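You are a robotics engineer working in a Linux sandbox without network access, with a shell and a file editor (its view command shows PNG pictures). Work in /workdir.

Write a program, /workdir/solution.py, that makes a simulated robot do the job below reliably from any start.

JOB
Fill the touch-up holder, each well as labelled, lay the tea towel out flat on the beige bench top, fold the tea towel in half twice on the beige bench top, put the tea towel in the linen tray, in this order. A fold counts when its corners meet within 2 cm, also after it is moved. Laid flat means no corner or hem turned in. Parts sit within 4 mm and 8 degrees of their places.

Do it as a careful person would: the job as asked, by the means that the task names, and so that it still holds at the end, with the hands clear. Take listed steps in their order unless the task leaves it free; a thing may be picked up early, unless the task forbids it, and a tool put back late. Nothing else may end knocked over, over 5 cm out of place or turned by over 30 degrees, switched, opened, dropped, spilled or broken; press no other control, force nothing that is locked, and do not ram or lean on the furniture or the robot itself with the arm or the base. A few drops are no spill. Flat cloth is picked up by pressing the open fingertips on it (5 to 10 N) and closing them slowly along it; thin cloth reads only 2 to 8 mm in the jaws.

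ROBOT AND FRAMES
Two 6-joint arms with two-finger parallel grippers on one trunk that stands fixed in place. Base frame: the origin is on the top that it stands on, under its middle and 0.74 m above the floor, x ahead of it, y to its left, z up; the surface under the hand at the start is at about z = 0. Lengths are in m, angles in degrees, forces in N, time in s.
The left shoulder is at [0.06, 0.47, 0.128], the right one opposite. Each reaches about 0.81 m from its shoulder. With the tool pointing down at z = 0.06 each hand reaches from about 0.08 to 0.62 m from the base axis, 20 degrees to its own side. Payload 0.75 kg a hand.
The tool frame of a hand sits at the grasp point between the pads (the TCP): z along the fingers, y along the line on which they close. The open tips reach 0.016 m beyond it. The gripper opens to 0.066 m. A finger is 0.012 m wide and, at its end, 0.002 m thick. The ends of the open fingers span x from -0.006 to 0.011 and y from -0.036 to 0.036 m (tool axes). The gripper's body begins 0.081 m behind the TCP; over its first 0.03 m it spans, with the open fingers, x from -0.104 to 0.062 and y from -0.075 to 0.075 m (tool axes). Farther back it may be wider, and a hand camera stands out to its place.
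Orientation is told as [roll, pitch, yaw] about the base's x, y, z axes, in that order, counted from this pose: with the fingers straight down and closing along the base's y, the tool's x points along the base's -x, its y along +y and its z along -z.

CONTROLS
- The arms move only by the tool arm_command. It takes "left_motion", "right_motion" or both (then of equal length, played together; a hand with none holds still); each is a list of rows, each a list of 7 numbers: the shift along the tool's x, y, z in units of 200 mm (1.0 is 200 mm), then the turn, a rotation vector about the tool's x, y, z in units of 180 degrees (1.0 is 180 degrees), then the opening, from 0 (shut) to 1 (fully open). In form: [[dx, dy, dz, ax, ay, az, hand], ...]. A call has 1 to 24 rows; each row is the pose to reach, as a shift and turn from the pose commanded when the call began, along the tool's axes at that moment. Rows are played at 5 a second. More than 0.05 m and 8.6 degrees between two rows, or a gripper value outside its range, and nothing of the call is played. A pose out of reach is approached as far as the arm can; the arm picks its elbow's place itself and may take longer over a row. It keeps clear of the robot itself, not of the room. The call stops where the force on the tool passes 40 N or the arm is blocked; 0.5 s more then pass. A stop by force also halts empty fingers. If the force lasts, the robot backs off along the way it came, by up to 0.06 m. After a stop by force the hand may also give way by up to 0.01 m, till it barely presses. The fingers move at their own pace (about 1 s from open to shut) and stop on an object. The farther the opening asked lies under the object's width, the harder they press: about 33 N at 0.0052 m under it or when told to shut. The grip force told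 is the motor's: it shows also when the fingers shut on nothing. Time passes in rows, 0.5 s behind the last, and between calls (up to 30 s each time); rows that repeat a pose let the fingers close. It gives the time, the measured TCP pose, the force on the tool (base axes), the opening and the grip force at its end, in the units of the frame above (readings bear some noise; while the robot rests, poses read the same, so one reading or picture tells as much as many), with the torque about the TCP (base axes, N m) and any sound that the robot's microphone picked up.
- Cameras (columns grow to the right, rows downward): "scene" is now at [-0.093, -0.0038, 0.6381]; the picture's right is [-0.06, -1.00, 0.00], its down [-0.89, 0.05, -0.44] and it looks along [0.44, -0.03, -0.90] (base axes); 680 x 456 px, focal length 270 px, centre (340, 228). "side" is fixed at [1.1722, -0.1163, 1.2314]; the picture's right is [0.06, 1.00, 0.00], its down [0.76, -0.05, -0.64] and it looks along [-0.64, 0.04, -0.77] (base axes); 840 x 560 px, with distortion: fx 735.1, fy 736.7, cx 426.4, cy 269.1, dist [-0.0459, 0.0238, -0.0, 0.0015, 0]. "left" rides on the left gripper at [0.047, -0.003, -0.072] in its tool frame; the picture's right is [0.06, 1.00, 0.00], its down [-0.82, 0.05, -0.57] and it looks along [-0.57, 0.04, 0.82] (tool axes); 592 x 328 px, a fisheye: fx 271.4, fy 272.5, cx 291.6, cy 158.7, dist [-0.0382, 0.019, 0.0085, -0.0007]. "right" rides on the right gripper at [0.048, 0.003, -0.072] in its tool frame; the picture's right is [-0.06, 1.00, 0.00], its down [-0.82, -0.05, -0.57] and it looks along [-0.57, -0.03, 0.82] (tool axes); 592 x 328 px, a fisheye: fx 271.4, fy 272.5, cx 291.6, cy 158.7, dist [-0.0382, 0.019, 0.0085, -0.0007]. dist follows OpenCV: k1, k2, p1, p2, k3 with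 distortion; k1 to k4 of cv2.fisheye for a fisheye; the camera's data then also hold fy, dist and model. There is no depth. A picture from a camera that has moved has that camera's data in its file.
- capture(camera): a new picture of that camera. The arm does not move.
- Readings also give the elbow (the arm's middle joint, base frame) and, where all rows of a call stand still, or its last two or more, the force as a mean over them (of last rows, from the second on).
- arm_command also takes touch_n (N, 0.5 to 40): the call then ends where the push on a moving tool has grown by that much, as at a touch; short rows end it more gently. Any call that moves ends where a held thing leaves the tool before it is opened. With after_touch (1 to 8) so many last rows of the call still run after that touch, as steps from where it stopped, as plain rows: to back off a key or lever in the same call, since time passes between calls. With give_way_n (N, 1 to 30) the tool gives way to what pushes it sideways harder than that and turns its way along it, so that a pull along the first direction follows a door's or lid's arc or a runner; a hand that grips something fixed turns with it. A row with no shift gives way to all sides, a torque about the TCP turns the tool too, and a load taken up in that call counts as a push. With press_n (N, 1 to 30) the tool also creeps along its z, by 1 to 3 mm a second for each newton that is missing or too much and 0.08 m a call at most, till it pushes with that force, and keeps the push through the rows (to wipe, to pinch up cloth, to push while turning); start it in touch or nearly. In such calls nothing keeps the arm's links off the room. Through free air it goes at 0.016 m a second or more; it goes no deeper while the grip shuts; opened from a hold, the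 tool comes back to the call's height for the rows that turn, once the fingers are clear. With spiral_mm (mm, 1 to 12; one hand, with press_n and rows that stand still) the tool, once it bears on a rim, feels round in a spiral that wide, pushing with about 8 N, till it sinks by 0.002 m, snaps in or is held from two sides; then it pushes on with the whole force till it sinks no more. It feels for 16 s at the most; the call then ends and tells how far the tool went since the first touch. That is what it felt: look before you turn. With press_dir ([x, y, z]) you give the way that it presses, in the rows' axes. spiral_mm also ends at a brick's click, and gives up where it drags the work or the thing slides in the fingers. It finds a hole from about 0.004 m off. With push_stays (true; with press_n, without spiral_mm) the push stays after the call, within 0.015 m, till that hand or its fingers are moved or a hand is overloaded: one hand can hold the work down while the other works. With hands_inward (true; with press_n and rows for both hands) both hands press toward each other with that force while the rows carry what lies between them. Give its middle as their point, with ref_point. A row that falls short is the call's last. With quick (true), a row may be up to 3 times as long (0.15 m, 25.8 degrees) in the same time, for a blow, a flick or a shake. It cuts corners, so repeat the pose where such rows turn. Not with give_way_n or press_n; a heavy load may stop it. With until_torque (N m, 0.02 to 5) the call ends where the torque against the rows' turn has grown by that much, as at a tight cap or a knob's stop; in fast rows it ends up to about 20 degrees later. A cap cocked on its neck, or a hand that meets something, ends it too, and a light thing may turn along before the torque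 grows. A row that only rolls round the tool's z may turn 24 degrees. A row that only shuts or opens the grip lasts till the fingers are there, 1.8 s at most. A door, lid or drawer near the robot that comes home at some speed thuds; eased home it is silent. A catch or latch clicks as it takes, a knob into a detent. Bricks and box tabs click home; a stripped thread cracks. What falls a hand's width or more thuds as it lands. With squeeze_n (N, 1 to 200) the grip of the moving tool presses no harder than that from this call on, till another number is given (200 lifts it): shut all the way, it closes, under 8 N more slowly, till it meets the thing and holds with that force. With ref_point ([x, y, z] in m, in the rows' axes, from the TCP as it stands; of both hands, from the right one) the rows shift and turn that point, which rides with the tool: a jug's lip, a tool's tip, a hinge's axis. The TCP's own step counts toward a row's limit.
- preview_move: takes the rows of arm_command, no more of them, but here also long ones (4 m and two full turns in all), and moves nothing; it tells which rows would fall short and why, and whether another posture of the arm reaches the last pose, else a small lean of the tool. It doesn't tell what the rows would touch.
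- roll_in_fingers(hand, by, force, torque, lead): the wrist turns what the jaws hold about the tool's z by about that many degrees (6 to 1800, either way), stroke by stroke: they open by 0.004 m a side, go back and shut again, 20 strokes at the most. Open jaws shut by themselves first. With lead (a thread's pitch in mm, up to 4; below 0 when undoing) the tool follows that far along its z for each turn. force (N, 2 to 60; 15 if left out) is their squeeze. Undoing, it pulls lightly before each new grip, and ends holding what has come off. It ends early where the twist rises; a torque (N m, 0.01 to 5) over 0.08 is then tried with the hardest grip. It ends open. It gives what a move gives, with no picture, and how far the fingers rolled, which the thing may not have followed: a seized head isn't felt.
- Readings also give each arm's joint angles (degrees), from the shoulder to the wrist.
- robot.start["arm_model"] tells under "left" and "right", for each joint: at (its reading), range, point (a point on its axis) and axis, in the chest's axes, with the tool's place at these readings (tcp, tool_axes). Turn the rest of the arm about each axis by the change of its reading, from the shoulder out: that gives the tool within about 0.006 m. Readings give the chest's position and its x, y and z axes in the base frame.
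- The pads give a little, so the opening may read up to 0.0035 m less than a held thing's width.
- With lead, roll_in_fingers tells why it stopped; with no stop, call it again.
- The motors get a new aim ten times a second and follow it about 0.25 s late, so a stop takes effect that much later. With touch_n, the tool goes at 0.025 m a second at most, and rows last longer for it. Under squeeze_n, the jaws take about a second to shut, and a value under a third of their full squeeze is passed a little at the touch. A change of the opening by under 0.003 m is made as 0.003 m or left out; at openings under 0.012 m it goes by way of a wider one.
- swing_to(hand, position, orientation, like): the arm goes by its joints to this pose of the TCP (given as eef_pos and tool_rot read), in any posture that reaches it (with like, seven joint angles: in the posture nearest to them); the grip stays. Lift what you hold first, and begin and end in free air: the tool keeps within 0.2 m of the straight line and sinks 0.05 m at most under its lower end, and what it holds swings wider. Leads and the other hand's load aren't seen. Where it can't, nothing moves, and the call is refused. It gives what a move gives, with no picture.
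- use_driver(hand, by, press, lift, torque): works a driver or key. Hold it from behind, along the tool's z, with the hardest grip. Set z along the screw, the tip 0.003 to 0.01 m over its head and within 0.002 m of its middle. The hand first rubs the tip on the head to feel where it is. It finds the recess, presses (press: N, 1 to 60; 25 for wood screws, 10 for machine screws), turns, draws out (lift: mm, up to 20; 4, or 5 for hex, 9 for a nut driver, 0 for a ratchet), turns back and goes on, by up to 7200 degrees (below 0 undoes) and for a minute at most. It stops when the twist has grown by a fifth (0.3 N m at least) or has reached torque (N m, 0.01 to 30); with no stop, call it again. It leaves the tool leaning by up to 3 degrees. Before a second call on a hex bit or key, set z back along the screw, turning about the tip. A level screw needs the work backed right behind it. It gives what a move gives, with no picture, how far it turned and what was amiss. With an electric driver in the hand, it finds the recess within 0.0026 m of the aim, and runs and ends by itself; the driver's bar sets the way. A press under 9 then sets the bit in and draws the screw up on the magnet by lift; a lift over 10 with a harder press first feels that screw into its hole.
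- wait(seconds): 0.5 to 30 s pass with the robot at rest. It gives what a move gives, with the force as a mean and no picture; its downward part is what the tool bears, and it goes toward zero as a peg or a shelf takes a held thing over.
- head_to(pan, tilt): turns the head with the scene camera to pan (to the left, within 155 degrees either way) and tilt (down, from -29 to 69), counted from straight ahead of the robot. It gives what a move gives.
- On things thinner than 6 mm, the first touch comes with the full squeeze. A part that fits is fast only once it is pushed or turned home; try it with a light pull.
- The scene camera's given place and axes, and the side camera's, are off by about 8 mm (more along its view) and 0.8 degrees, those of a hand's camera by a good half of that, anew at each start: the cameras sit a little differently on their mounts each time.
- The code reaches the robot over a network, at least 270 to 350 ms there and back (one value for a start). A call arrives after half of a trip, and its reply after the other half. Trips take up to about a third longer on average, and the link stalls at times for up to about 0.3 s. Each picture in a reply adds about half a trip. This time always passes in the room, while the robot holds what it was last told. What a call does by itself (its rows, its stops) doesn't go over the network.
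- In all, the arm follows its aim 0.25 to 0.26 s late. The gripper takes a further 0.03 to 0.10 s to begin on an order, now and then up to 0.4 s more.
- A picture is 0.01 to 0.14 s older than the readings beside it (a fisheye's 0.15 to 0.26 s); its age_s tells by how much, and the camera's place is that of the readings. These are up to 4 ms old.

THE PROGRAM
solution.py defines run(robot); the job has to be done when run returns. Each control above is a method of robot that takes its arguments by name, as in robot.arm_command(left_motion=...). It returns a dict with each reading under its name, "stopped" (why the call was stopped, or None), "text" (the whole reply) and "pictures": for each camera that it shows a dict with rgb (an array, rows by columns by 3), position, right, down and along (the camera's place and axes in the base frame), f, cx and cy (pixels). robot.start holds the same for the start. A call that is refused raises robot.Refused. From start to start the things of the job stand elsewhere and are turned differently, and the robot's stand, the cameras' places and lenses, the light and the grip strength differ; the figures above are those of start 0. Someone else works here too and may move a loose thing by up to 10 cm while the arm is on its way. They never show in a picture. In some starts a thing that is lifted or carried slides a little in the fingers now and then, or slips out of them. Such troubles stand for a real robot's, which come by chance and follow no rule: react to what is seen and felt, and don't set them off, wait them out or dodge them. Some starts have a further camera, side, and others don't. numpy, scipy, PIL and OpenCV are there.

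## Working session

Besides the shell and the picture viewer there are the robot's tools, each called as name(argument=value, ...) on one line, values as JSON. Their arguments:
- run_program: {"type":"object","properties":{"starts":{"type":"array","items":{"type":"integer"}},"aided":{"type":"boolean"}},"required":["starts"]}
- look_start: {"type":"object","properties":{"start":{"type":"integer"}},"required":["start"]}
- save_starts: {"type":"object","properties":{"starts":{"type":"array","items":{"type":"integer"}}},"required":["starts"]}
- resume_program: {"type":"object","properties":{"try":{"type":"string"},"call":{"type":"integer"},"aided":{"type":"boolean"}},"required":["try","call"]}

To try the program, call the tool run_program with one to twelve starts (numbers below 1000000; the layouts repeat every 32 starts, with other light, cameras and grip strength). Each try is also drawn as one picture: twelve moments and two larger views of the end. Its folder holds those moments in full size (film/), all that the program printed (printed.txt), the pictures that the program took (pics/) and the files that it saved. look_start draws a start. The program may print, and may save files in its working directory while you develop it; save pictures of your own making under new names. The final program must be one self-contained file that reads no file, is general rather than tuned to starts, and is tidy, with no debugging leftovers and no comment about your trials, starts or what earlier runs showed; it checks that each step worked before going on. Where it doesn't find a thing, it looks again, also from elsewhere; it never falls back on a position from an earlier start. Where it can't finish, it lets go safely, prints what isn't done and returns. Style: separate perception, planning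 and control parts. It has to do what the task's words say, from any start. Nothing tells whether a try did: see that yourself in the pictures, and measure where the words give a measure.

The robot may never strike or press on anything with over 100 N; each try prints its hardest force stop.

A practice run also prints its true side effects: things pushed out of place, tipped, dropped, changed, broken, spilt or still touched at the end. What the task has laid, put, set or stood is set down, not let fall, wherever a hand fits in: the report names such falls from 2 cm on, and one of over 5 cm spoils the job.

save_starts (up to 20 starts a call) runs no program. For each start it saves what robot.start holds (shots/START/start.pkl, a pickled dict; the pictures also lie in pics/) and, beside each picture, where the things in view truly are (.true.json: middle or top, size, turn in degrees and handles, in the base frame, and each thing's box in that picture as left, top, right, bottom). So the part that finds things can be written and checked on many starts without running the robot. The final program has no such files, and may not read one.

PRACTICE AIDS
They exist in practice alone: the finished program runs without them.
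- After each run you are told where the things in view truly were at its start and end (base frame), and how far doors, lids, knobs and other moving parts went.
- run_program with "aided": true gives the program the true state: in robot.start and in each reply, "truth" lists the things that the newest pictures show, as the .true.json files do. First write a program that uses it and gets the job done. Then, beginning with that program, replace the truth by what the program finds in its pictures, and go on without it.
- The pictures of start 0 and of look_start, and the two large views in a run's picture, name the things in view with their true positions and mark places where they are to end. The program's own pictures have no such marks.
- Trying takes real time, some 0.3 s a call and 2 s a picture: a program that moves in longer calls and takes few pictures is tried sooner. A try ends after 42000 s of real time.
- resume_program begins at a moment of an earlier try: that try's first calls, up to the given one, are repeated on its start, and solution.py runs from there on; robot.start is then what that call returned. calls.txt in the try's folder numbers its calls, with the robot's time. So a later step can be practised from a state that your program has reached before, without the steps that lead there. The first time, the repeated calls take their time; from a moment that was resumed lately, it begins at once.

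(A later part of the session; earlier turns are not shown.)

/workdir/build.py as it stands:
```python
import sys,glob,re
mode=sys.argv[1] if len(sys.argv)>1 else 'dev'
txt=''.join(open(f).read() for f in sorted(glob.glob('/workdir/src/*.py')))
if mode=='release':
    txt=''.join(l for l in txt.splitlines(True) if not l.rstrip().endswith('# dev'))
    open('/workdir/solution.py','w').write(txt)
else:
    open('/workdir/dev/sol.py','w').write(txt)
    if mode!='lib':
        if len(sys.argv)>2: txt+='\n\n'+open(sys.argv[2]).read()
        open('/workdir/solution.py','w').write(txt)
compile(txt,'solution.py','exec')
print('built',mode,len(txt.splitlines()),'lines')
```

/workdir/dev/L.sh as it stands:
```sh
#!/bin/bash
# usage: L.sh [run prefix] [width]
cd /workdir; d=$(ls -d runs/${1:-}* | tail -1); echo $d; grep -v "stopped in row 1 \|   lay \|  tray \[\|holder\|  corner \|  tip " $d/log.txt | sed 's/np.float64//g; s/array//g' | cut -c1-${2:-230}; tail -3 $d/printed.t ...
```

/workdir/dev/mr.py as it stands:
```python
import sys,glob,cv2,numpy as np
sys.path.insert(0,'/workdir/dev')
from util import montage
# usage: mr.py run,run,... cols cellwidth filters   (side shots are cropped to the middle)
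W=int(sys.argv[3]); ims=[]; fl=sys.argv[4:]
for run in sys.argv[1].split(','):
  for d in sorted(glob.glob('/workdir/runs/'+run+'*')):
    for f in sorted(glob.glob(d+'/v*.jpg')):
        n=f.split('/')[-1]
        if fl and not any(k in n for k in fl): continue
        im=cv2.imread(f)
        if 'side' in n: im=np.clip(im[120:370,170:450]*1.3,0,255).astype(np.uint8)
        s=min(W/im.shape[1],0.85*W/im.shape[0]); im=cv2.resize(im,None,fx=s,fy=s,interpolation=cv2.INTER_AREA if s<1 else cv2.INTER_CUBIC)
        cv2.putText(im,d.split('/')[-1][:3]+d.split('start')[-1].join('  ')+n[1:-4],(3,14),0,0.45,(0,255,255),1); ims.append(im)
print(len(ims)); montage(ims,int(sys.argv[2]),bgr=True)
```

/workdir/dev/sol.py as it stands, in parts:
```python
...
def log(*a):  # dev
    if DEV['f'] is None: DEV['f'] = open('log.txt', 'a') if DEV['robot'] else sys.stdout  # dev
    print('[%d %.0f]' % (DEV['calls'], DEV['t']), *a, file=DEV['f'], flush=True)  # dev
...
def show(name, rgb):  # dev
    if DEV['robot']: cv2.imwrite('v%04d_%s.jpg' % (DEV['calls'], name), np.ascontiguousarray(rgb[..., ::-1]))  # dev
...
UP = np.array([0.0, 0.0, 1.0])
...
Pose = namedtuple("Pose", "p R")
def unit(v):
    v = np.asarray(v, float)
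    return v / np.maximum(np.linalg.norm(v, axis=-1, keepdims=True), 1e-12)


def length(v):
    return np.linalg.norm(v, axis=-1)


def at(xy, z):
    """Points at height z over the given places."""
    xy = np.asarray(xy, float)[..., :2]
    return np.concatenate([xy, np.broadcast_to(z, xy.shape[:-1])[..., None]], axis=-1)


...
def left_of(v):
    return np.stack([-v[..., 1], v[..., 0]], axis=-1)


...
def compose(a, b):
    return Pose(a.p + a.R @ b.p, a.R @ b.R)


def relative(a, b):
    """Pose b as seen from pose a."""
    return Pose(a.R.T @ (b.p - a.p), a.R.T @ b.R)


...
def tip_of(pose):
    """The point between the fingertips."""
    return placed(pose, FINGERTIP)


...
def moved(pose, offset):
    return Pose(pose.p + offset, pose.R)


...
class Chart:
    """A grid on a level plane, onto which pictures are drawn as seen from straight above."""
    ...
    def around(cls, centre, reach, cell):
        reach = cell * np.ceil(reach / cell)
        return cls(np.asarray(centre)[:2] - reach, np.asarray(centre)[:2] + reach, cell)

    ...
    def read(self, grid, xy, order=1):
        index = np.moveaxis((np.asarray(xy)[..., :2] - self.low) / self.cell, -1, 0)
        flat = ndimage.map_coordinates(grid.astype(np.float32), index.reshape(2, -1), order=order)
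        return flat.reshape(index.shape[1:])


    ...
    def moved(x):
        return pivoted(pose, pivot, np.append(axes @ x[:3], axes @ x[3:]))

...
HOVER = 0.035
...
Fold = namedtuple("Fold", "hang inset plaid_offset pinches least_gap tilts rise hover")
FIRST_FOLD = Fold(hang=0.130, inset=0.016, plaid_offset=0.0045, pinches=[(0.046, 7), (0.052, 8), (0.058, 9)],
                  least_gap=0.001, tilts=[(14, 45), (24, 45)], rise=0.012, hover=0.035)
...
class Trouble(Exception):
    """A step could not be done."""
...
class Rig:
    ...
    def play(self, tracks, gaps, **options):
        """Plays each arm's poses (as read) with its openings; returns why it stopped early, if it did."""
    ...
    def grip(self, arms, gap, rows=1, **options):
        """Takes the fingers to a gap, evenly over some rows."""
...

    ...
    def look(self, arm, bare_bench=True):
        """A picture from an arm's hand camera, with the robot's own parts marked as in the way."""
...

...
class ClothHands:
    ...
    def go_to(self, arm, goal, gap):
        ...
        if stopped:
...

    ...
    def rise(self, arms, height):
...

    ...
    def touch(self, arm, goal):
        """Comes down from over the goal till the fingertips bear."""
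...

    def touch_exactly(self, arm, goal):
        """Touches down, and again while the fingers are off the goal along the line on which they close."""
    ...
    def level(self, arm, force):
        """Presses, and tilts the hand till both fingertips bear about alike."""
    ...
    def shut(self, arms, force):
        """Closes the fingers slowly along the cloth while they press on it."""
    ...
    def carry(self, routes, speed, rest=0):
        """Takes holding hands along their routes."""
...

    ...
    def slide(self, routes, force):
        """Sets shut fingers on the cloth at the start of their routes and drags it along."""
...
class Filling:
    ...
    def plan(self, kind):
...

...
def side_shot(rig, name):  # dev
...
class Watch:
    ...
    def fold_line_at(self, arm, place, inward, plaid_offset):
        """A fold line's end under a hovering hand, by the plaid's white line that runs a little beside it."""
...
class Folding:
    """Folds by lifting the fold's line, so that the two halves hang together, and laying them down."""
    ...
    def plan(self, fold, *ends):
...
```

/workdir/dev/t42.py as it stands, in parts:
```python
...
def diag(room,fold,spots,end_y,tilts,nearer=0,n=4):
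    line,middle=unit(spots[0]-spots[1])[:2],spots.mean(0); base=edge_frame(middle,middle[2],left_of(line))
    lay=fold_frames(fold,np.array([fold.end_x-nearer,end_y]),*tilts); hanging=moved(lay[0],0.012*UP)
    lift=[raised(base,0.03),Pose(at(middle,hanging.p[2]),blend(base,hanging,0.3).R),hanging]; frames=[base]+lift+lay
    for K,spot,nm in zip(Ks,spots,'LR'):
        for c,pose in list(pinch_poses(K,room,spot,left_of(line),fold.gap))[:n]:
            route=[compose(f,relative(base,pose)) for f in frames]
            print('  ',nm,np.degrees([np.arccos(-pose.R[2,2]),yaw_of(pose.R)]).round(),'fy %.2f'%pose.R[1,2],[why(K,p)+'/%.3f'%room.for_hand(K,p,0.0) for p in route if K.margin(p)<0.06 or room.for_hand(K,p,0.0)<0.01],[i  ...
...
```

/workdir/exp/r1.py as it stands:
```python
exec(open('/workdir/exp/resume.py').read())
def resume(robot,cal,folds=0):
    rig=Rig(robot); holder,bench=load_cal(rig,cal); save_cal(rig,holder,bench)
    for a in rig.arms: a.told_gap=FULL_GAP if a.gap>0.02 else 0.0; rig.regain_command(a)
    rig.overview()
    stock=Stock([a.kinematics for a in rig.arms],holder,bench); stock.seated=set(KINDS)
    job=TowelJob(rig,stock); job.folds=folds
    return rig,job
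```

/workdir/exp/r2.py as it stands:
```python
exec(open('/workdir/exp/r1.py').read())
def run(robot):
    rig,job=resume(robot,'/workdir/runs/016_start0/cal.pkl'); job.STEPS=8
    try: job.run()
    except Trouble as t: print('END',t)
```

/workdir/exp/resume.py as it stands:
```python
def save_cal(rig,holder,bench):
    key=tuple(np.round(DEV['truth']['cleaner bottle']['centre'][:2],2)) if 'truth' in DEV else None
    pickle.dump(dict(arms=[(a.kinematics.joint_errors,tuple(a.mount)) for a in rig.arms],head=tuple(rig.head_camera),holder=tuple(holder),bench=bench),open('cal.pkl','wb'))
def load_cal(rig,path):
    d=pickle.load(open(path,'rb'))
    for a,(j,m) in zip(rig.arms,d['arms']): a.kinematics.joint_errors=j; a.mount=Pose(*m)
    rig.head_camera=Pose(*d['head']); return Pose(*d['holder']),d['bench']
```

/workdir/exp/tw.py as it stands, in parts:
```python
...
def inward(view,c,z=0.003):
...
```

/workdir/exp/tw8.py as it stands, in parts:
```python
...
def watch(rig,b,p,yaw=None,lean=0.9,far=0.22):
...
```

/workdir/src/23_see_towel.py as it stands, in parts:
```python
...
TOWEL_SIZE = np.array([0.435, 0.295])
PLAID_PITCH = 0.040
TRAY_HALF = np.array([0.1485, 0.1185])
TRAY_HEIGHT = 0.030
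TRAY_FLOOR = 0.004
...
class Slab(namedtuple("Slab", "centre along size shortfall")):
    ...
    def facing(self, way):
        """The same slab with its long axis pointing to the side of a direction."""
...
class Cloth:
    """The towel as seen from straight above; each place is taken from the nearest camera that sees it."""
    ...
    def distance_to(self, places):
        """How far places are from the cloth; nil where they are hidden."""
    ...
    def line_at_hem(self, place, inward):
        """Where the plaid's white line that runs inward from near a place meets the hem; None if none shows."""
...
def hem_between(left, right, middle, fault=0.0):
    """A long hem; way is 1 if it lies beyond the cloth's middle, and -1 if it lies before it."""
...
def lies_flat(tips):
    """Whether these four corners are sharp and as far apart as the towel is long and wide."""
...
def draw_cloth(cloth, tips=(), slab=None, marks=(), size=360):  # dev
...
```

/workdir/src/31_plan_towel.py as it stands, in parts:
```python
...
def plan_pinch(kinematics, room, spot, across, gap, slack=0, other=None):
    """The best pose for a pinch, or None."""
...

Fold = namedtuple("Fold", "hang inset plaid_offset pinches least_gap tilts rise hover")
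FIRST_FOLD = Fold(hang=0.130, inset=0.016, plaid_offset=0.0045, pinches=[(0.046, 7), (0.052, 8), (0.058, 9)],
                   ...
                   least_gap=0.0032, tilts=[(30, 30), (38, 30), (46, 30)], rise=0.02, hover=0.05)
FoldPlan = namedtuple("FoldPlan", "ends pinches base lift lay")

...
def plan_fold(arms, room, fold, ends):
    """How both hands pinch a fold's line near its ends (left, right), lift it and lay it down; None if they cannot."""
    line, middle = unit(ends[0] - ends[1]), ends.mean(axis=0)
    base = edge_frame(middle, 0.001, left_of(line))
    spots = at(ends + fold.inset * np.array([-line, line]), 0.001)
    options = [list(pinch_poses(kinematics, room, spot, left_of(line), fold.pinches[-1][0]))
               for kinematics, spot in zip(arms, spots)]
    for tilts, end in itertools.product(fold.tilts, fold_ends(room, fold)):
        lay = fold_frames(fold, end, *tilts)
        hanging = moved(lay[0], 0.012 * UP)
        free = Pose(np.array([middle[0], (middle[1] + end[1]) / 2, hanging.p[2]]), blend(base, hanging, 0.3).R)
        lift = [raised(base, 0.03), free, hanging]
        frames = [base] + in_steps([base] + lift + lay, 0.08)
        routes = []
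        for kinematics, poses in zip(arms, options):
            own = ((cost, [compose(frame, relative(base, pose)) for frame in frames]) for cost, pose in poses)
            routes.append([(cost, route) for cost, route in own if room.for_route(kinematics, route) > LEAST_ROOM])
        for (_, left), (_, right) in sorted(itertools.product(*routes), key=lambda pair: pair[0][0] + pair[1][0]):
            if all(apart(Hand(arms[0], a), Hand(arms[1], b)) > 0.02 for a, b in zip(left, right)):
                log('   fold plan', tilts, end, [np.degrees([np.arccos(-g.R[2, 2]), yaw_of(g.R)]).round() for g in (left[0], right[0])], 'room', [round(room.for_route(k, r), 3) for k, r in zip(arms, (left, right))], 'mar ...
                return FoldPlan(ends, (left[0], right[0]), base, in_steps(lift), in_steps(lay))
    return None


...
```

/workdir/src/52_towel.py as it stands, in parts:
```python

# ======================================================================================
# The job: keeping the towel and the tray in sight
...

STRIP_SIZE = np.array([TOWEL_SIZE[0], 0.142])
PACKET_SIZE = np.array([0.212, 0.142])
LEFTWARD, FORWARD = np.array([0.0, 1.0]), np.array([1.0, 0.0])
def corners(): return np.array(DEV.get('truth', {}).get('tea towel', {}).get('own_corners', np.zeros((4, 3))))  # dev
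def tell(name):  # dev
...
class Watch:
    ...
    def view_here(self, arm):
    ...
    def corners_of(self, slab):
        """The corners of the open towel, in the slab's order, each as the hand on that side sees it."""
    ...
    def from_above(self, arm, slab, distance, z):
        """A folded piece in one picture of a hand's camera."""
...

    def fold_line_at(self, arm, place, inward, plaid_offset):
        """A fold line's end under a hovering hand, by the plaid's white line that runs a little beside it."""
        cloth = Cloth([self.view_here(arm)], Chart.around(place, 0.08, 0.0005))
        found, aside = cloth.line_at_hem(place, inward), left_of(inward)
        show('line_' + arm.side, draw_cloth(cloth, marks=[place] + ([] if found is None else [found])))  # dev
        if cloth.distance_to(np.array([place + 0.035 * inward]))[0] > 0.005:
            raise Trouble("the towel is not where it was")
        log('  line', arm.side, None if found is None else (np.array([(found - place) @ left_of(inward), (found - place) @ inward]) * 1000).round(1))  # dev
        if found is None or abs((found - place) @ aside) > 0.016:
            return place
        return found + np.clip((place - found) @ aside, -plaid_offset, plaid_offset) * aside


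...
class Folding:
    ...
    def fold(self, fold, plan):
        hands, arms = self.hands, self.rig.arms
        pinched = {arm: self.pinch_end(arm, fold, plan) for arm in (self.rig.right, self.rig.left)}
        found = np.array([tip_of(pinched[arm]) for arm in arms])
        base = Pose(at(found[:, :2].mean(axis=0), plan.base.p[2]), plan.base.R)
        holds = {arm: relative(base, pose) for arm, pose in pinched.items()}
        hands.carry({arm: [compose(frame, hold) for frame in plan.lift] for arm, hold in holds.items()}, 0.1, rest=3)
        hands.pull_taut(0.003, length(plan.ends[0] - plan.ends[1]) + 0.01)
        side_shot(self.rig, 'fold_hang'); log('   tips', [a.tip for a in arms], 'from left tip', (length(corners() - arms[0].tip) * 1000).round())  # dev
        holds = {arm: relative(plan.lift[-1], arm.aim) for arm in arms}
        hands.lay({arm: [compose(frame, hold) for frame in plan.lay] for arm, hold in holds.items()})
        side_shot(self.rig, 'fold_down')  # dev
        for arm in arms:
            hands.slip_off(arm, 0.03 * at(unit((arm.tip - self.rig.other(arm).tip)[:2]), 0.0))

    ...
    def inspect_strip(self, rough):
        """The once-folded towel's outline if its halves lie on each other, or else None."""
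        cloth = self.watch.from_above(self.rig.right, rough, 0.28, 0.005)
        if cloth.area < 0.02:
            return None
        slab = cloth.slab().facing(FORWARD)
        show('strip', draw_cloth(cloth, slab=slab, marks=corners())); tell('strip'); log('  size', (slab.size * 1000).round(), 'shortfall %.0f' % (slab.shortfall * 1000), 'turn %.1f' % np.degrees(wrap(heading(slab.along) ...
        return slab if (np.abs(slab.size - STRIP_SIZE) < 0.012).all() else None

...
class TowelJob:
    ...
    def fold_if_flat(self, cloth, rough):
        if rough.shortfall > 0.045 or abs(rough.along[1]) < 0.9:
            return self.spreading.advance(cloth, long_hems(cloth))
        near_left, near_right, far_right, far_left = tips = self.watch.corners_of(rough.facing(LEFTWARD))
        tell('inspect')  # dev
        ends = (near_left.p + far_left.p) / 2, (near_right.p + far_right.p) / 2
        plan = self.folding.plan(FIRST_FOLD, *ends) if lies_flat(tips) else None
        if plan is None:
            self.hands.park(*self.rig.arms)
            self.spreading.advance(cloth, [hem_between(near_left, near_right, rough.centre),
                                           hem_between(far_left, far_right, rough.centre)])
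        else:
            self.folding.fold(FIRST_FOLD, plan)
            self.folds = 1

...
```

resume_program(try="runs/058_start0", call=438, aided=true)

```text
start 0: the program ran to its end; ended at 927 s after 53 calls; force stops 0; side effects: none; picture: runs/066_start0/film.png
truly, at the start (base frame, m): cleaner bottle middle [0.035, 0.133, 0.053], turned -175.0 degrees; swab tube middle [0.122, 0.154, 0.043], turned -133.0 degrees; cavity paint pot middle [0.221, 0.215, 0.03], turned 92.0 degrees; primer pot middle [0.304, 0.379, 0.03], turned -76.0 degrees; thinner bottle middle [0.389, 0.181, 0.04], turned 47.0 degrees; polish jar middle [0.181, 0.385, 0.028], turned 116.0 degrees; grease pot middle [0.268, 0.461, 0.028], turned -78.0 degrees; brush tube middle [0.024, 0.278, 0.043], turned 170.0 degrees; sanding paste pot middle [0.326, 0.313, 0.028], turned -26.0 degrees; tea towel middle [0.434, -0.061, 0.021], its own corners [[0.446, -0.108, 0.002], [0.314, -0.132, 0.01], [0.495, 0.01, 0.03], [0.559, -0.116, 0.001]], 22% lying open; beige bench top top [0.26, -0.02, 0.0], turned 90.0 degrees; tray top [0.41, -0.415, 0.004], turned 90.0 degrees; touch-up holder middle [0.475, 0.32, 0.016], turned 90.0 degrees; linen tray middle [0.41, -0.415, 0.015], turned 90.0 degrees
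truly, at the end (base frame, m): cleaner bottle middle [0.403, 0.261, 0.059], turned -161.0 degrees; swab tube middle [0.402, 0.322, 0.049], turned -78.0 degrees; cavity paint pot middle [0.402, 0.383, 0.036], turned 136.0 degrees; primer pot middle [0.464, 0.262, 0.036], turned -83.0 degrees; thinner bottle middle [0.463, 0.321, 0.046], turned 38.0 degrees; polish jar middle [0.465, 0.382, 0.034], turned 139.0 degrees; grease pot middle [0.525, 0.261, 0.034], turned -100.0 degrees; brush tube middle [0.526, 0.321, 0.049], turned -106.0 degrees; sanding paste pot middle [0.526, 0.382, 0.034], turned -5.0 degrees; tea towel middle [0.265, -0.017, 0.004], its own corners [[0.375, 0.056, 0.003], [0.37, 0.055, 0.006], [0.358, 0.035, 0.001], [0.376, 0.029, 0.001]], 27% lying open; beige bench top top [0.26, -0.02, 0.0], turned 90.0 degrees; tray top [0.41, -0.415, 0.004], turned 90.0 degrees; linen tray middle [0.41, -0.415, 0.015], turned 90.0 degrees; touch-up holder middle [0.469, 0.322, 0.016], turned 90.0 degrees; steel parts dish middle [0.12, 0.81, 0.191], turned 90.0 degrees
END the towel is not in the tray
```

```bash
cd /workdir; for r in 064 065 066; do dev/L.sh $r | grep -v "STEP\|size\|strip\|plan\|true end\|   at "; done; python3 dev/mr.py 064,065,066 5 270 line_left shut hang down end
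```

```text
runs/064_start0
[3 834] VARIANT pinches=[(0.062,8)],rise=0.02,gap=0.036,z=0.006,hang=0.193
[8 843]   line right [7.9 4.3]
[10 847]    touch right miss -1.1 [1.6 3.4 4.2]
[12 850]    level right -0.49/-1.00/6 -0.38/0.19/9 at [ 0.2975 -0.0691  0.0053]
[16 871]   SHUT right 0.062 8 gap 0.0092 0.004 [ 0.3001 -0.068   0.0247]
[17 871] pinched TRUE [[519, 8, 5], [514, 8, 7], [118, 48, 3], [116, 51, 1]] 01 5 32 4 03 405 12 398 02 403 13 400 open 0.46 top 0.042
[19 876]   line left [ 4. -3.]
[19 876]   true along 0.4
[29 897]   SHUT left 0.0054 0.0054 [0.3178 0.0487 0.0038]
[30 897] pinched TRUE [[508, 22, 5], [503, 21, 7], [123, 51, 3], [120, 54, 1]] 01 5 32 5 03 389 12 381 02 386 13 384 open 0.44 top 0.046
[35 907]    pull [0.121 0.122 0.122] [ 4.6  9.7 15.2] 0.0053 0.004
[36 907] fold_hang TRUE [[489, 58, 11], [492, 63, 24], [478, 50, 14], [485, 49, 7]] 01 14 32 10 03 11 12 22 02 14 13 23 open 0.06 top 0.227
[36 907]    tips [([0.4762, 0.051 , 0.2122]), ([ 0.4727, -0.0712,  0.2133])] from left tip [202. 189. 198. 205.]
[49 925] fold_down TRUE [[378, 56, 5], [372, 58, 8], [363, 49, 1], [380, 42, 1]] 01 7 32 18 03 15 12 15 02 17 13 19 open 0.26 top 0.03
[56 944] end TRUE [[377, 57, 5], [370, 59, 8], [361, 49, 1], [378, 43, 1]] 01 8 32 18 03 15 12 15 02 18 13 19 open 0.27 top 0.018
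END the towel is not in the tray
runs/065_start0
[3 834] VARIANT pinches=[(0.062,8)],rise=0.035,gap=0.03,z=0.014,hang=0.193
[8 843]   line right [7.4 3.8]
[10 847]    touch right miss -0.9 [1.3 3.  4.2]
[12 850]    level right -0.43/-0.88/7 -0.21/0.18/10 at [ 0.2984 -0.0698  0.0052]
[16 865]   SHUT right 0.062 8 gap 0.0092 0.004 [ 0.2999 -0.0686  0.037 ]
[17 865] pinched TRUE [[518, 9, 5], [513, 8, 7], [118, 45, 3], [116, 48, 1]] 01 5 32 4 03 404 12 397 02 402 13 399 open 0.46 top 0.053
[19 870]   line left [ 2.5 -2. ]
[19 870]   true along 1.3
[29 887]   SHUT left 0.0042 0.0042 [0.3166 0.0472 0.0125]
[30 887] pinched TRUE [[505, 18, 5], [499, 18, 7], [130, 48, 3], [127, 51, 1]] 01 6 32 5 03 379 12 370 02 376 13 374 open 0.42 top 0.068
[35 898]    pull [0.12  0.121 0.122] [ 4.3  9.1 14.1] 0.004 0.0037
[36 898] fold_hang TRUE [[484, 65, 13], [485, 71, 28], [474, 59, 19], [480, 55, 9]] 01 16 32 12 03 11 12 19 02 13 13 25 open 0.06 top 0.233
[36 898]    tips [([0.4723, 0.0508, 0.217 ]), ([ 0.4738, -0.0713,  0.2119])] from left tip [205. 191. 198. 208.]
[49 915] fold_down TRUE [[374, 67, 5], [365, 70, 8], [354, 61, 1], [374, 53, 1]] 01 10 32 22 03 15 12 16 02 21 13 20 open 0.26 top 0.037
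[56 935] end TRUE [[373, 67, 5], [363, 70, 8], [353, 61, 1], [372, 53, 1]] 01 11 32 21 03 15 12 15 02 21 13 20 open 0.27 top 0.02
END the towel is not in the tray
runs/066_start0
[3 834] VARIANT pinches=[(0.062,8)],rise=0.012,press=1,gap=0.048,hang=0.193
[8 843]   line right [7.9 4.3]
[10 847]    touch right miss -1.5 [1.9 3.4 4.2]
[12 850]    level right -0.42/-0.85/6 -0.31/0.41/9 at [ 0.298  -0.0689  0.0052]
[16 859]   SHUT right 0.062 8 gap 0.0034 0.0037 [ 0.3002 -0.0681  0.0195]
[17 859] pinched TRUE [[520, 9, 5], [515, 9, 7], [120, 47, 3], [117, 50, 1]] 01 5 32 5 03 405 12 397 02 402 13 400 open 0.45 top 0.038
[19 864]   line left [-3.5 -7.3]
[19 864]   true along 4.8
[21 869]    touch left miss 1.1 [ 0.7 -3.2  0.8]
[26 878]   SHUT left 0.0061 0.0061 [0.3179 0.0466 0.0025]
[27 878] pinched TRUE [[509, 27, 5], [503, 26, 7], [122, 47, 3], [118, 50, 1]] 01 6 32 5 03 392 12 382 02 388 13 386 open 0.44 top 0.041
[32 889]    pull [0.119 0.12  0.121] [ 5.5 10.2 15.4] 0.0058 0.0037
[33 889] fold_hang TRUE [[485, 69, 9], [487, 72, 23], [477, 48, 13], [481, 51, 5]] 01 14 32 9 03 19 12 28 02 23 13 28 open 0.06 top 0.224
[33 889]    tips [([0.4781, 0.051 , 0.2087]), ([ 0.4745, -0.0697,  0.2037])] from left tip [201. 187. 196. 204.]
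[46 907] fold_down TRUE [[377, 55, 3], [372, 54, 6], [360, 35, 1], [378, 28, 1]] 01 6 32 19 03 27 12 23 02 26 13 27 open 0.26 top 0.03
[53 926] end TRUE [[375, 56, 3], [370, 55, 6], [358, 35, 1], [376, 29, 1]] 01 6 32 19 03 27 12 24 02 27 13 27 open 0.27 top 0.02
END the towel is not in the tray
15
```

View /workdir/tmp/a.png

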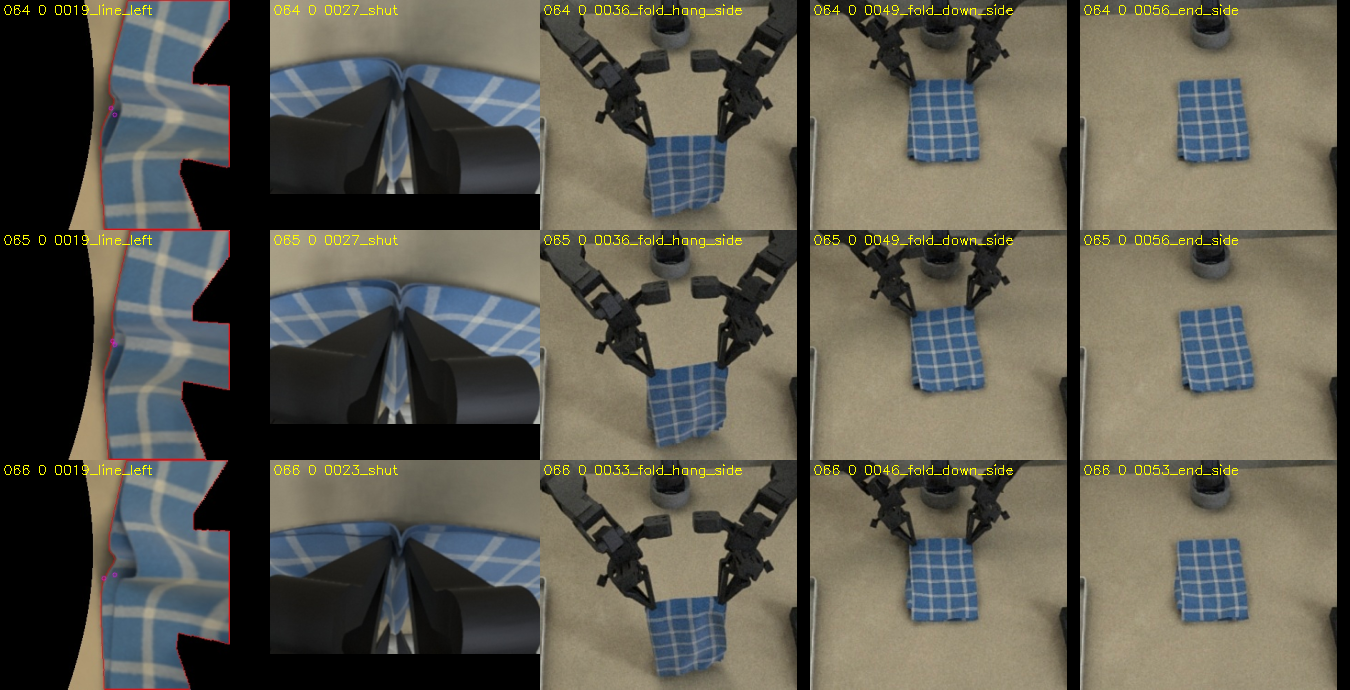

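```bash
cd /workdir && cat > exp/f3.py <<'E'
exec(open('/workdir/exp/r1.py').read())
import fcntl
def variant():
    with open('/workdir/tmp/queue.txt','r+') as f:
        fcntl.flock(f,fcntl.LOCK_EX); lines=f.read().splitlines(); f.seek(0); f.truncate(); f.write('\n'.join(lines[1:])+'\n')
    v=eval('dict(%s)'%lines[0]); log('VARIANT',lines[0]); return v
V={}; P={}
plain=Folding.pinch_end
def pinch_end(self,arm,fold,plan):
    if fold is FIRST_FOLD: return plain(self,arm,fold,plan)
    if arm is self.rig.left: return P[arm]
    hands=self.hands; arms=self.rig.arms; ends=plan.ends; gaps=V.get('gaps',(0.048,0.048)); inward=unit(ends[::-1]-ends)
    for a,pose,g in zip(arms,plan.pinches,gaps): hands.go_to(a,moved(pose,HOVER*UP),g)
    found=np.array([self.watch.fold_line_at(a,e,i,0.0) for a,e,i in zip(arms,ends,inward)])
    aside=left_of(inward[0]); found+=np.clip((ends-found).mean(0)@aside,-0.003,0.003)*aside
    for a,pose,shift in list(zip(arms,plan.pinches,at(found-ends,0.0)))[::-1]:
        hands.touch_exactly(a,moved(pose,shift)); hands.level(a,6)
    self.rig.play({a:[a.command]*4 for a in arms},{a:[a.told_gap]*4 for a in arms},press_n=V['press']); log('  pressing',[a.force for a in arms],[a.tip for a in arms])
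    hands.shut(arms,V['press']); log('  SHUT',[a.gap for a in arms],[a.tip for a in arms])
    for a in arms: P[a]=a.pose
    show('shut',self.rig.look(arms[0]).rgb[0:280,100:490]); side_shot(self.rig,'pinched'); hands.rise(arms,0.03)
    return P[arm]
Folding.pinch_end=pinch_end
def run(robot):
    global SECOND_FOLD
    rig,job=resume(robot,'/workdir/runs/016_start0/cal.pkl',1); V.update(variant()); job.STEPS=V.get('steps',1)
    SECOND_FOLD=SECOND_FOLD._replace(**{k:v for k,v in V.items() if k in Fold._fields})
    try: job.run()
    except Trouble as t: print('END',t)
    side_shot(rig,'end')
E
python3 build.py dev exp/f3.py; printf 'press=3\npress=1.5,gaps=(0.044,0.052)\npress=6\n' > tmp/queue.txt; grep -h "turned\|pinch corners\|closed" runs/043_start0/log.txt runs/041_start0/log.txt | cut -c1-220
```

```text
built dev 2927 lines
[20 720]    closed [(0.0024, array([ 2.1, -3.5,  0.1])), (0.0019, array([1.1, 1.1, 2.7]))]
[21 720]   after pinch corners [[23, -7, 0], [-14, -5, 0], [-15, 1, 0], [20, -1, 0]] sides [247. 427. 253. 437.] open 0.9 top 0.02
[64 794] turned [[0.535, 0.014, 0.005], [0.53, 0.01, 0.007], [0.105, 0.031, 0.003], [0.102, 0.034, 0.001]] open 0.51 top 0.012 sides [0.007 0.426 0.005 0.433] diag [0.43  0.429]
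[64 794] turned pairs [(0, 1, [0.005, 0.004, -0.002], 0.007), (3, 2, [-0.003, 0.003, -0.002], 0.005), (0, 3, [0.433, -0.02, 0.004], 0.433), (1, 2, [0.425, -0.021, 0.004], 0.426)]
[83 831]    closed [(0.0033, array([ 3.1, -7. ,  0.1])), (0.0027, array([2.2, 3.9, 1.5]))]
[84 831]   after pinch corners [[-14, -9, 0], [-14, -9, 0], [23, -6, 0], [23, -6, 0]] sides [  7. 389.   5. 397.] open 0.46 top 0.025
[23 728]    closed [(0.0027, array([ 1.8, -4.7,  0.1])), (0.0022, array([1.2, 1.6, 2.8]))]
[24 728]   after pinch corners [[23, -6, 0], [-14, -5, 0], [-15, 2, 0], [21, -1, 0]] sides [247. 428. 252. 436.] open 0.9 top 0.019
[69 795] turned [[0.522, -0.007, 0.001], [0.525, 0.023, 0.005], [0.274, 0.197, 0.004], [0.243, 0.18, 0.001]] open 0.45 top 0.028 sides [0.03  0.305 0.035 0.336] diag [0.321 0.323]
[69 795] turned pairs [(0, 1, [-0.003, -0.03, -0.004], 0.03), (3, 2, [-0.031, -0.017, -0.003], 0.035), (0, 3, [0.279, -0.187, 0.0], 0.336), (1, 2, [0.251, -0.174, 0.001], 0.305)]
[85 834]    closed [(0.0, array([ 2.1, -3.2, -2.3])), (0.0, array([2.8, 7.6, 5.7]))]
[86 834]   after pinch corners [[-61, -49, 0], [-49, -53, 0], [50, 11, -3], [35, 22, 0]] sides [ 30. 282.  46. 316.] open 0.41 top 0.031
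```

resume_program(try="runs/058_start0", call=438, aided=true)

```text
start 0: the program ran to its end; ended at 943 s after 62 calls; force stops 0; side effects: none; picture: runs/067_start0/film.png
truly, at the start (base frame, m): cleaner bottle middle [0.035, 0.133, 0.053], turned -175.0 degrees; swab tube middle [0.122, 0.154, 0.043], turned -133.0 degrees; cavity paint pot middle [0.221, 0.215, 0.03], turned 92.0 degrees; primer pot middle [0.304, 0.379, 0.03], turned -76.0 degrees; thinner bottle middle [0.389, 0.181, 0.04], turned 47.0 degrees; polish jar middle [0.181, 0.385, 0.028], turned 116.0 degrees; grease pot middle [0.268, 0.461, 0.028], turned -78.0 degrees; brush tube middle [0.024, 0.278, 0.043], turned 170.0 degrees; sanding paste pot middle [0.326, 0.313, 0.028], turned -26.0 degrees; tea towel middle [0.434, -0.061, 0.021], its own corners [[0.446, -0.108, 0.002], [0.314, -0.132, 0.01], [0.495, 0.01, 0.03], [0.559, -0.116, 0.001]], 22% lying open; beige bench top top [0.26, -0.02, 0.0], turned 90.0 degrees; tray top [0.41, -0.415, 0.004], turned 90.0 degrees; touch-up holder middle [0.475, 0.32, 0.016], turned 90.0 degrees; linen tray middle [0.41, -0.415, 0.015], turned 90.0 degrees
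truly, at the end (base frame, m): cleaner bottle middle [0.403, 0.261, 0.059], turned -161.0 degrees; swab tube middle [0.402, 0.322, 0.049], turned -78.0 degrees; cavity paint pot middle [0.402, 0.383, 0.036], turned 136.0 degrees; primer pot middle [0.464, 0.262, 0.036], turned -83.0 degrees; thinner bottle middle [0.463, 0.321, 0.046], turned 38.0 degrees; polish jar middle [0.465, 0.382, 0.034], turned 139.0 degrees; grease pot middle [0.525, 0.261, 0.034], turned -100.0 degrees; brush tube middle [0.526, 0.321, 0.049], turned -106.0 degrees; sanding paste pot middle [0.526, 0.382, 0.034], turned -5.0 degrees; tea towel middle [0.271, -0.018, 0.005], its own corners [[0.381, 0.042, 0.008], [0.373, 0.042, 0.01], [0.365, 0.045, 0.001], [0.38, 0.039, 0.005]], 25% lying open; beige bench top top [0.26, -0.02, 0.0], turned 90.0 degrees; tray top [0.41, -0.415, 0.004], turned 90.0 degrees; linen tray middle [0.41, -0.415, 0.015], turned 90.0 degrees; touch-up holder middle [0.469, 0.322, 0.016], turned 90.0 degrees; steel parts dish middle [0.12, 0.81, 0.191], turned 90.0 degrees
END the towel is not in the tray
```

resume_program(try="runs/058_start0", call=438, aided=true)

```text
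start 0: the program ran to its end; ended at 931 s after 56 calls; force stops 0; side effects: none; picture: runs/068_start0/film.png
truly, at the start (base frame, m): cleaner bottle middle [0.035, 0.133, 0.053], turned -175.0 degrees; swab tube middle [0.122, 0.154, 0.043], turned -133.0 degrees; cavity paint pot middle [0.221, 0.215, 0.03], turned 92.0 degrees; primer pot middle [0.304, 0.379, 0.03], turned -76.0 degrees; thinner bottle middle [0.389, 0.181, 0.04], turned 47.0 degrees; polish jar middle [0.181, 0.385, 0.028], turned 116.0 degrees; grease pot middle [0.268, 0.461, 0.028], turned -78.0 degrees; brush tube middle [0.024, 0.278, 0.043], turned 170.0 degrees; sanding paste pot middle [0.326, 0.313, 0.028], turned -26.0 degrees; tea towel middle [0.434, -0.061, 0.021], its own corners [[0.446, -0.108, 0.002], [0.314, -0.132, 0.01], [0.495, 0.01, 0.03], [0.559, -0.116, 0.001]], 22% lying open; beige bench top top [0.26, -0.02, 0.0], turned 90.0 degrees; tray top [0.41, -0.415, 0.004], turned 90.0 degrees; touch-up holder middle [0.475, 0.32, 0.016], turned 90.0 degrees; linen tray middle [0.41, -0.415, 0.015], turned 90.0 degrees
truly, at the end (base frame, m): cleaner bottle middle [0.403, 0.261, 0.059], turned -161.0 degrees; swab tube middle [0.402, 0.322, 0.049], turned -78.0 degrees; cavity paint pot middle [0.402, 0.383, 0.036], turned 136.0 degrees; primer pot middle [0.464, 0.262, 0.036], turned -83.0 degrees; thinner bottle middle [0.463, 0.321, 0.046], turned 38.0 degrees; polish jar middle [0.465, 0.382, 0.034], turned 139.0 degrees; grease pot middle [0.525, 0.261, 0.034], turned -100.0 degrees; brush tube middle [0.526, 0.321, 0.049], turned -106.0 degrees; sanding paste pot middle [0.526, 0.382, 0.034], turned -5.0 degrees; tea towel middle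 [0.26, -0.016, 0.006], its own corners [[0.376, -0.018, 0.02], [0.348, 0.07, 0.005], [0.343, 0.082, 0.001], [0.338, -0.051, 0.001]], 30% lying open; beige bench top top [0.26, -0.02, 0.0], turned 90.0 degrees; tray top [0.41, -0.415, 0.004], turned 90.0 degrees; linen tray middle [0.41, -0.415, 0.015], turned 90.0 degrees; touch-up holder middle [0.469, 0.322, 0.016], turned 90.0 degrees; steel parts dish middle [0.12, 0.81, 0.191], turned 90.0 degrees
END the towel is not in the tray
```

resume_program(try="runs/058_start0", call=438, aided=true)

```text
start 0: the program ran to its end; ended at 928 s after 55 calls; force stops 0; side effects: none; picture: runs/069_start0/film.png
truly, at the start (base frame, m): cleaner bottle middle [0.035, 0.133, 0.053], turned -175.0 degrees; swab tube middle [0.122, 0.154, 0.043], turned -133.0 degrees; cavity paint pot middle [0.221, 0.215, 0.03], turned 92.0 degrees; primer pot middle [0.304, 0.379, 0.03], turned -76.0 degrees; thinner bottle middle [0.389, 0.181, 0.04], turned 47.0 degrees; polish jar middle [0.181, 0.385, 0.028], turned 116.0 degrees; grease pot middle [0.268, 0.461, 0.028], turned -78.0 degrees; brush tube middle [0.024, 0.278, 0.043], turned 170.0 degrees; sanding paste pot middle [0.326, 0.313, 0.028], turned -26.0 degrees; tea towel middle [0.434, -0.061, 0.021], its own corners [[0.446, -0.108, 0.002], [0.314, -0.132, 0.01], [0.495, 0.01, 0.03], [0.559, -0.116, 0.001]], 22% lying open; beige bench top top [0.26, -0.02, 0.0], turned 90.0 degrees; tray top [0.41, -0.415, 0.004], turned 90.0 degrees; touch-up holder middle [0.475, 0.32, 0.016], turned 90.0 degrees; linen tray middle [0.41, -0.415, 0.015], turned 90.0 degrees
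truly, at the end (base frame, m): cleaner bottle middle [0.403, 0.261, 0.059], turned -161.0 degrees; swab tube middle [0.402, 0.322, 0.049], turned -78.0 degrees; cavity paint pot middle [0.402, 0.383, 0.036], turned 136.0 degrees; primer pot middle [0.464, 0.262, 0.036], turned -83.0 degrees; thinner bottle middle [0.463, 0.321, 0.046], turned 38.0 degrees; polish jar middle [0.465, 0.382, 0.034], turned 139.0 degrees; grease pot middle [0.525, 0.261, 0.034], turned -100.0 degrees; brush tube middle [0.526, 0.321, 0.049], turned -106.0 degrees; sanding paste pot middle [0.526, 0.382, 0.034], turned -5.0 degrees; tea towel middle [0.273, -0.018, 0.004], its own corners [[0.384, 0.043, 0.007], [0.379, 0.04, 0.01], [0.368, 0.044, 0.001], [0.384, 0.036, 0.002]], 26% lying open; beige bench top top [0.26, -0.02, 0.0], turned 90.0 degrees; tray top [0.41, -0.415, 0.004], turned 90.0 degrees; linen tray middle [0.41, -0.415, 0.015], turned 90.0 degrees; touch-up holder middle [0.469, 0.322, 0.016], turned 90.0 degrees; steel parts dish middle [0.12, 0.81, 0.191], turned 90.0 degrees
END the towel is not in the tray
```

```bash
cd /workdir; for r in 067 068 069; do dev/L.sh $r | grep -v "STEP\|size\|strip\|plan\|true end\|   at "; done; python3 dev/mr.py 067,068,069 4 300 shut hang down end
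```

```text
runs/067_start0
[3 834] VARIANT press=3
[9 848]   line left [-0.4 -2.5]
[10 848]   line right [7.8 4.8]
[12 852]    touch right miss -3.2 [3.6 3.2 4.4]
[16 858]    touch right miss 0.8 [-0.4  3.4  4.1]
[23 868]    level right -0.29/-0.84/5 -0.35/-0.66/8 -0.16/1.00/7 -0.07/0.90/8 -0.07/0.83/8 -0.07/1.07/7 -0.07/0.94/7 at [ 0.2956 -0.0705  0.0054]
[25 872]    touch left miss 0.1 [ 0.  -0.9  0.9]
[27 875]    level left 0.14/1.05/4 0.23/0.12/5 at [0.3191 0.0454 0.002 ]
[28 876]   pressing [([-1. ,  1.2,  7.5]), ([0.1, 3. , 7.1])] [([0.3192, 0.0454, 0.0019]), ([ 0.2955, -0.0709,  0.0053])]
[29 886]    stopped: stopped in row 9 (left hand): the held thing left the tool; the commanded pose is now the measured one
[31 890]   SHUT [0.0061, 0.0024] [([0.3209, 0.0423, 0.0023]), ([ 0.2963, -0.0691,  0.0058])]
[33 890] pinched TRUE [[514, 21, 5], [509, 20, 8], [126, 77, 3], [124, 80, 1]] 01 6 32 4 03 394 12 387 02 392 13 390 open 0.47 top 0.026
[41 906]    pull [0.117 0.12  0.122] [ 3.5  6.7 10.2] 0.0058 0.0021
[42 906] fold_hang TRUE [[502, 48, 17], [501, 53, 29], [494, 48, 17], [500, 51, 13]] 01 13 32 8 03 5 12 15 02 8 13 16 open 0.07 top 0.23
[42 906]    tips [([0.4912, 0.0505, 0.2156]), ([ 0.4796, -0.0715,  0.215 ])] from left tip [199. 187. 199. 203.]
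[55 923] fold_down TRUE [[383, 41, 8], [375, 41, 10], [367, 45, 1], [382, 39, 5]] 01 8 32 17 03 4 12 13 02 18 13 9 open 0.25 top 0.029
[62 943] end TRUE [[381, 42, 8], [373, 42, 10], [365, 45, 1], [380, 39, 5]] 01 8 32 17 03 4 12 12 02 18 13 9 open 0.25 top 0.03
END the towel is not in the tray
runs/068_start0
[3 834] VARIANT press=1.5,gaps=(0.044,0.052)
[9 848]   line left [-0.4 -2.5]
[10 848]   line right [7.9 3.8]
[12 852]    touch right miss -2.4 [2.9 3.6 4.4]
[16 858]    touch right miss -0.5 [1.1 4.4 4.4]
[18 861]    level right -0.81/-1.82/4 -0.35/0.01/9 at [ 0.2984 -0.0691  0.0054]
[20 865]    touch left miss 1.3 [ 1.  -3.   1.1]
[22 868]    level left 1.01/1.55/3 0.59/-0.24/8 at [0.3218 0.0408 0.0019]
[23 869]   pressing [([-1.1,  0.7,  6. ]), ([0.6, 2.7, 7.5])] [([0.3216, 0.0412, 0.0019]), ([ 0.2982, -0.0695,  0.0053])]
[24 875]    stopped: stopped in row 11 (left hand): the held thing left the tool; the commanded pose is now the measured one
[25 879]   SHUT [0.0027, 0.0039] [([0.3224, 0.0412, 0.0024]), ([ 0.2985, -0.0722,  0.0055])]
[27 879] pinched TRUE [[518, 15, 5], [513, 14, 7], [129, 80, 3], [127, 83, 1]] 01 5 32 4 03 397 12 390 02 394 13 392 open 0.47 top 0.024
[35 894]    pull [0.12  0.123 0.124] [ 2.4  5.6 10.7] 0.0027 0.0037
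[36 894] fold_hang TRUE [[482, -31, 3], [502, 59, 25], [488, 49, 16], [420, -55, 1]] 01 95 32 125 03 67 12 19 02 81 13 142 open 0.1 top 0.23
[36 894]    tips [([0.4898, 0.0511, 0.2161]), ([ 0.4801, -0.0723,  0.2157])] from left tip [229. 192. 200. 250.]
[49 912] fold_down TRUE [[390, -43, 24], [378, 42, 5], [365, 59, 1], [352, -73, 1]] 01 88 32 133 03 54 12 22 02 108 13 118 open 0.29 top 0.033
[56 931] end TRUE [[376, -18, 20], [348, 70, 5], [343, 82, 1], [338, -51, 1]] 01 94 32 133 03 54 12 14 02 107 13 121 open 0.3 top 0.034
END the towel is not in the tray
runs/069_start0
[3 834] VARIANT press=6
[9 848]   line left [-0.4 -2. ]
[10 848]   line right [8.3 5.8]
[12 852]    touch right miss -2.9 [3.3 2.4 4.4]
[16 858]    touch right miss 0.8 [-0.2  4.3  4.2]
[18 861]    level right -0.55/-1.18/5 -0.34/0.44/7 at [ 0.2972 -0.0668  0.0056]
[20 864]    touch left miss 1.3 [ 0.9 -2.6  0.8]
[22 867]    level left 1.06/1.60/3 0.82/0.21/8 at [0.3219 0.0409 0.0019]
[23 869]   pressing [([-3.9,  5.4,  9.1]), ([-2.5, -1.4,  9.2])] [([0.322 , 0.0408, 0.0019]), ([ 0.2973, -0.0669,  0.0054])]
[24 874]   SHUT [0.0067, 0.0042] [([0.3224, 0.0401, 0.002 ]), ([ 0.2984, -0.0663,  0.0054])]
[26 874] pinched TRUE [[516, 22, 5], [510, 21, 7], [131, 80, 3], [129, 84, 1]] 01 6 32 5 03 392 12 384 02 389 13 386 open 0.46 top 0.025
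[34 890]    pull [0.112 0.116 0.119] [3.1 5.6 8.8] 0.0057 0.004
[35 890] fold_hang TRUE [[503, 62, 17], [505, 62, 28], [494, 58, 18], [499, 56, 11]] 01 11 32 9 03 9 12 15 02 10 13 19 open 0.06 top 0.231
[35 890]    tips [([0.4918, 0.049 , 0.2173]), ([ 0.4799, -0.0695,  0.2142])] from left tip [201. 190. 200. 207.]
[48 908] fold_down TRUE [[384, 43, 7], [380, 40, 10], [368, 44, 1], [384, 35, 2]] 01 6 32 18 03 9 12 16 02 17 13 10 open 0.26 top 0.028
[55 927] end TRUE [[384, 43, 7], [379, 40, 10], [368, 44, 1], [384, 36, 2]] 01 7 32 18 03 9 12 15 02 17 13 10 open 0.26 top 0.02
END the towel is not in the tray
12
```

```bash
cd /workdir && python3 - <<'E'
p='src/52_towel.py'; s=open(p).read()
a=s.index('    def fold_line_at(self'); b=s.index('# ======',a)
s=s[:a]+'''    def line_at(self, arm, place, inward):
        """Where the plaid's white line nearest to a place meets the hem under a hovering hand, or None."""
        cloth = Cloth([self.view_here(arm)], Chart.around(place, 0.08, 0.0005))
        found = cloth.line_at_hem(place, inward)
        show('line_' + arm.side, draw_cloth(cloth, marks=[place] + ([] if found is None else [found])))  # dev
        log('  line', arm.side, None if found is None else (np.array([(found - place) @ left_of(inward), (found - place) @ inward]) * 1000).round(1))  # dev
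        if cloth.distance_to(np.array([place + 0.02 * inward]))[0] > 0.005:
            raise Trouble("the towel is not where it was")
        return found if found is not None and length(found - place) < 0.02 else None

    def fold_line(self, ends):
        """The ends of a fold's line, set square to the weave by the white line that runs a little beside it."""
        inward = unit(ends[::-1] - ends)
        found = [self.line_at(*each) for each in zip(self.rig.arms, ends, inward)]
        if any(end is None for end in found):
            return ends
        aside = left_of(inward[0])
        return found + np.clip((ends - found).mean(axis=0) @ aside, -PLAID_OFFSET, PLAID_OFFSET) * aside


'''+s[b:]
a=s.index('    def pinch_end(self'); b=s.index('        hands.carry({arm: [compose(frame, hold) for frame in plan.lift]')
s=s[:a]+'''    def smooth_hem(self, hem):
        """Draws a long hem taut between two fingertips, which takes the creases out of its corners."""
        routes = [plan_stroke(arm.kinematics, self.hands.room, tip, unit(tip.p - other.p))
                  for arm, tip, other in zip(self.rig.arms, (hem.left, hem.right), (hem.right, hem.left))]
        if all(routes):
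            self.hands.slide(dict(zip(self.rig.arms, routes)), 4)
        tell('smoothed')  # dev

    def pinch_line(self, fold, plan):
        """Pinches both ends of a fold's line at once, so that the halves slide up to it squarely."""
        hands, arms = self.hands, self.rig.arms
        for arm, pose in zip(arms, plan.pinches):
            hands.go_to(arm, moved(pose, HOVER * UP), fold.gap)
        found = self.watch.fold_line(plan.ends)
        c = corners()[:, :2]; log('  true ends', [min([(((c[i] + c[j]) / 2 - e) * 1000).round(1) for i, j in [(0, 1), (3, 2), (0, 3), (1, 2)]], key=length) for e in found])  # dev
        for arm, pose, shift in zip(arms, plan.pinches, at(found - plan.ends, 0.0)):
            hands.touch_exactly(arm, moved(pose, shift))
            hands.level(arm, FOLD_PRESS)
        hands.shut(arms, FOLD_PRESS)
        pinched = {arm: arm.pose for arm in arms}
        log('  SHUT', [arm.gap for arm in arms]); side_shot(self.rig, 'pinched')  # dev
        hands.rise(arms, HOVER)
        log('  gaps', [arm.gap for arm in arms], [arm.tip[2] for arm in arms])  # dev
        for arm, least_gap in zip(arms[::-1], fold.least_gaps[::-1]):
            if arm.gap < least_gap:
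                self.pinch_again(arm, pinched[arm], least_gap)
        return pinched

    def pinch_again(self, arm, pose, least_gap):
        """Takes the ridge that the other hand holds up, deeper at each try."""
        hands = self.hands
        for gap, press in ((0.034, 3), (0.046, 6), (0.058, 9)):
            self.rig.grip([arm], gap, rows=2)
            hands.touch(arm, pose)
            hands.level(arm, press) if press > 3 else None
            hands.shut([arm], press)
            hands.rise([arm], HOVER)
            log('  AGAIN', arm.side, gap, press, arm.gap); side_shot(self.rig, 'again')  # dev
            if arm.gap > least_gap:
                return
        raise Trouble("the fold's line was not pinched")

    def fold(self, fold, plan):
        hands, arms = self.hands, self.rig.arms
        pinched = self.pinch_line(fold, plan)
        middle = np.mean([tip_of(pose)[:2] for pose in pinched.values()], axis=0)
        base = Pose(at(middle, plan.base.p[2]), plan.base.R)
        holds = {arm: relative(base, pose) for arm, pose in pinched.items()}
'''+s[b:]
s=s.replace('''        cloth = self.watch.from_above(self.rig.right, rough, 0.28, 0.005)''','''        cloth = self.watch.from_above(self.rig.left, rough, 0.28, 0.005)''')
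s=s.replace("STRIP_SIZE = np.array([TOWEL_SIZE[0], 0.142])","STRIP_SIZE = np.array([0.440, 0.146])")
s=s.replace('''        near_left, near_right, far_right, far_left = tips = self.watch.corners_of(rough.facing(LEFTWARD))
        tell('inspect')  # dev
''','''        near_left, near_right, far_right, far_left = tips = self.watch.corners_of(rough.facing(LEFTWARD))
        tell('inspect')  # dev
        if lies_flat(tips) and length(far_left.p - far_right.p) < length(near_left.p - near_right.p) + 0.008:
            self.folding.smooth_hem(hem_between(far_left, far_right, rough.centre))
            near_left, near_right, far_right, far_left = tips = self.watch.corners_of(rough.facing(LEFTWARD))
            tell('inspect')  # dev
''')
s=s.replace("LEFTWARD, FORWARD =","FOLD_PRESS = 7\nLEFTWARD, FORWARD =")
open(p,'w').write(s)
p='src/23_see_towel.py'; s=open(p).read()
s=s.replace("PLAID_PITCH = 0.040\n","PLAID_PITCH = 0.040\nPLAID_OFFSET = 0.0045\n")
open(p,'w').write(s)
p='src/31_plan_towel.py'; s=open(p).read()
a=s.index('Fold = namedtuple'); b=s.index('FoldPlan =')
s=s[:a]+'''def plan_stroke(kinematics, room, tip, outward):
    """Poses for shut fingers that stroke along a hem toward its corner; None if they do not fit."""
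    start = at(tip.p + 0.022 * tip.inward, 0.001)
    pose = plan_pinch(kinematics, room, at(start[:2] + 0.016 * outward, 0.001), outward, 0.0, 90)
    return pose and [moved(pose, at(-back * outward, 0.0)) for back in (0.016, 0.0)]


Fold = namedtuple("Fold", "hang inset gap least_gaps tilts")
FIRST_FOLD = Fold(hang=0.127, inset=0.016, gap=0.050, least_gaps=(0.001, 0.001), tilts=[(14, 45), (24, 45)])
SECOND_FOLD = Fold(hang=0.197, inset=0.012, gap=0.054, least_gaps=(0.0034, 0.001), tilts=[(30, 30), (38, 30), (46, 30)])
'''+s[b:]
s=s.replace("fold.pinches[-1][0]))","fold.gap))")
open(p,'w').write(s)
E
sed -i 's/job.STEPS=8/job.STEPS=5/' exp/r2.py; python3 build.py dev exp/r2.py
```

```text
built dev 2939 lines
```

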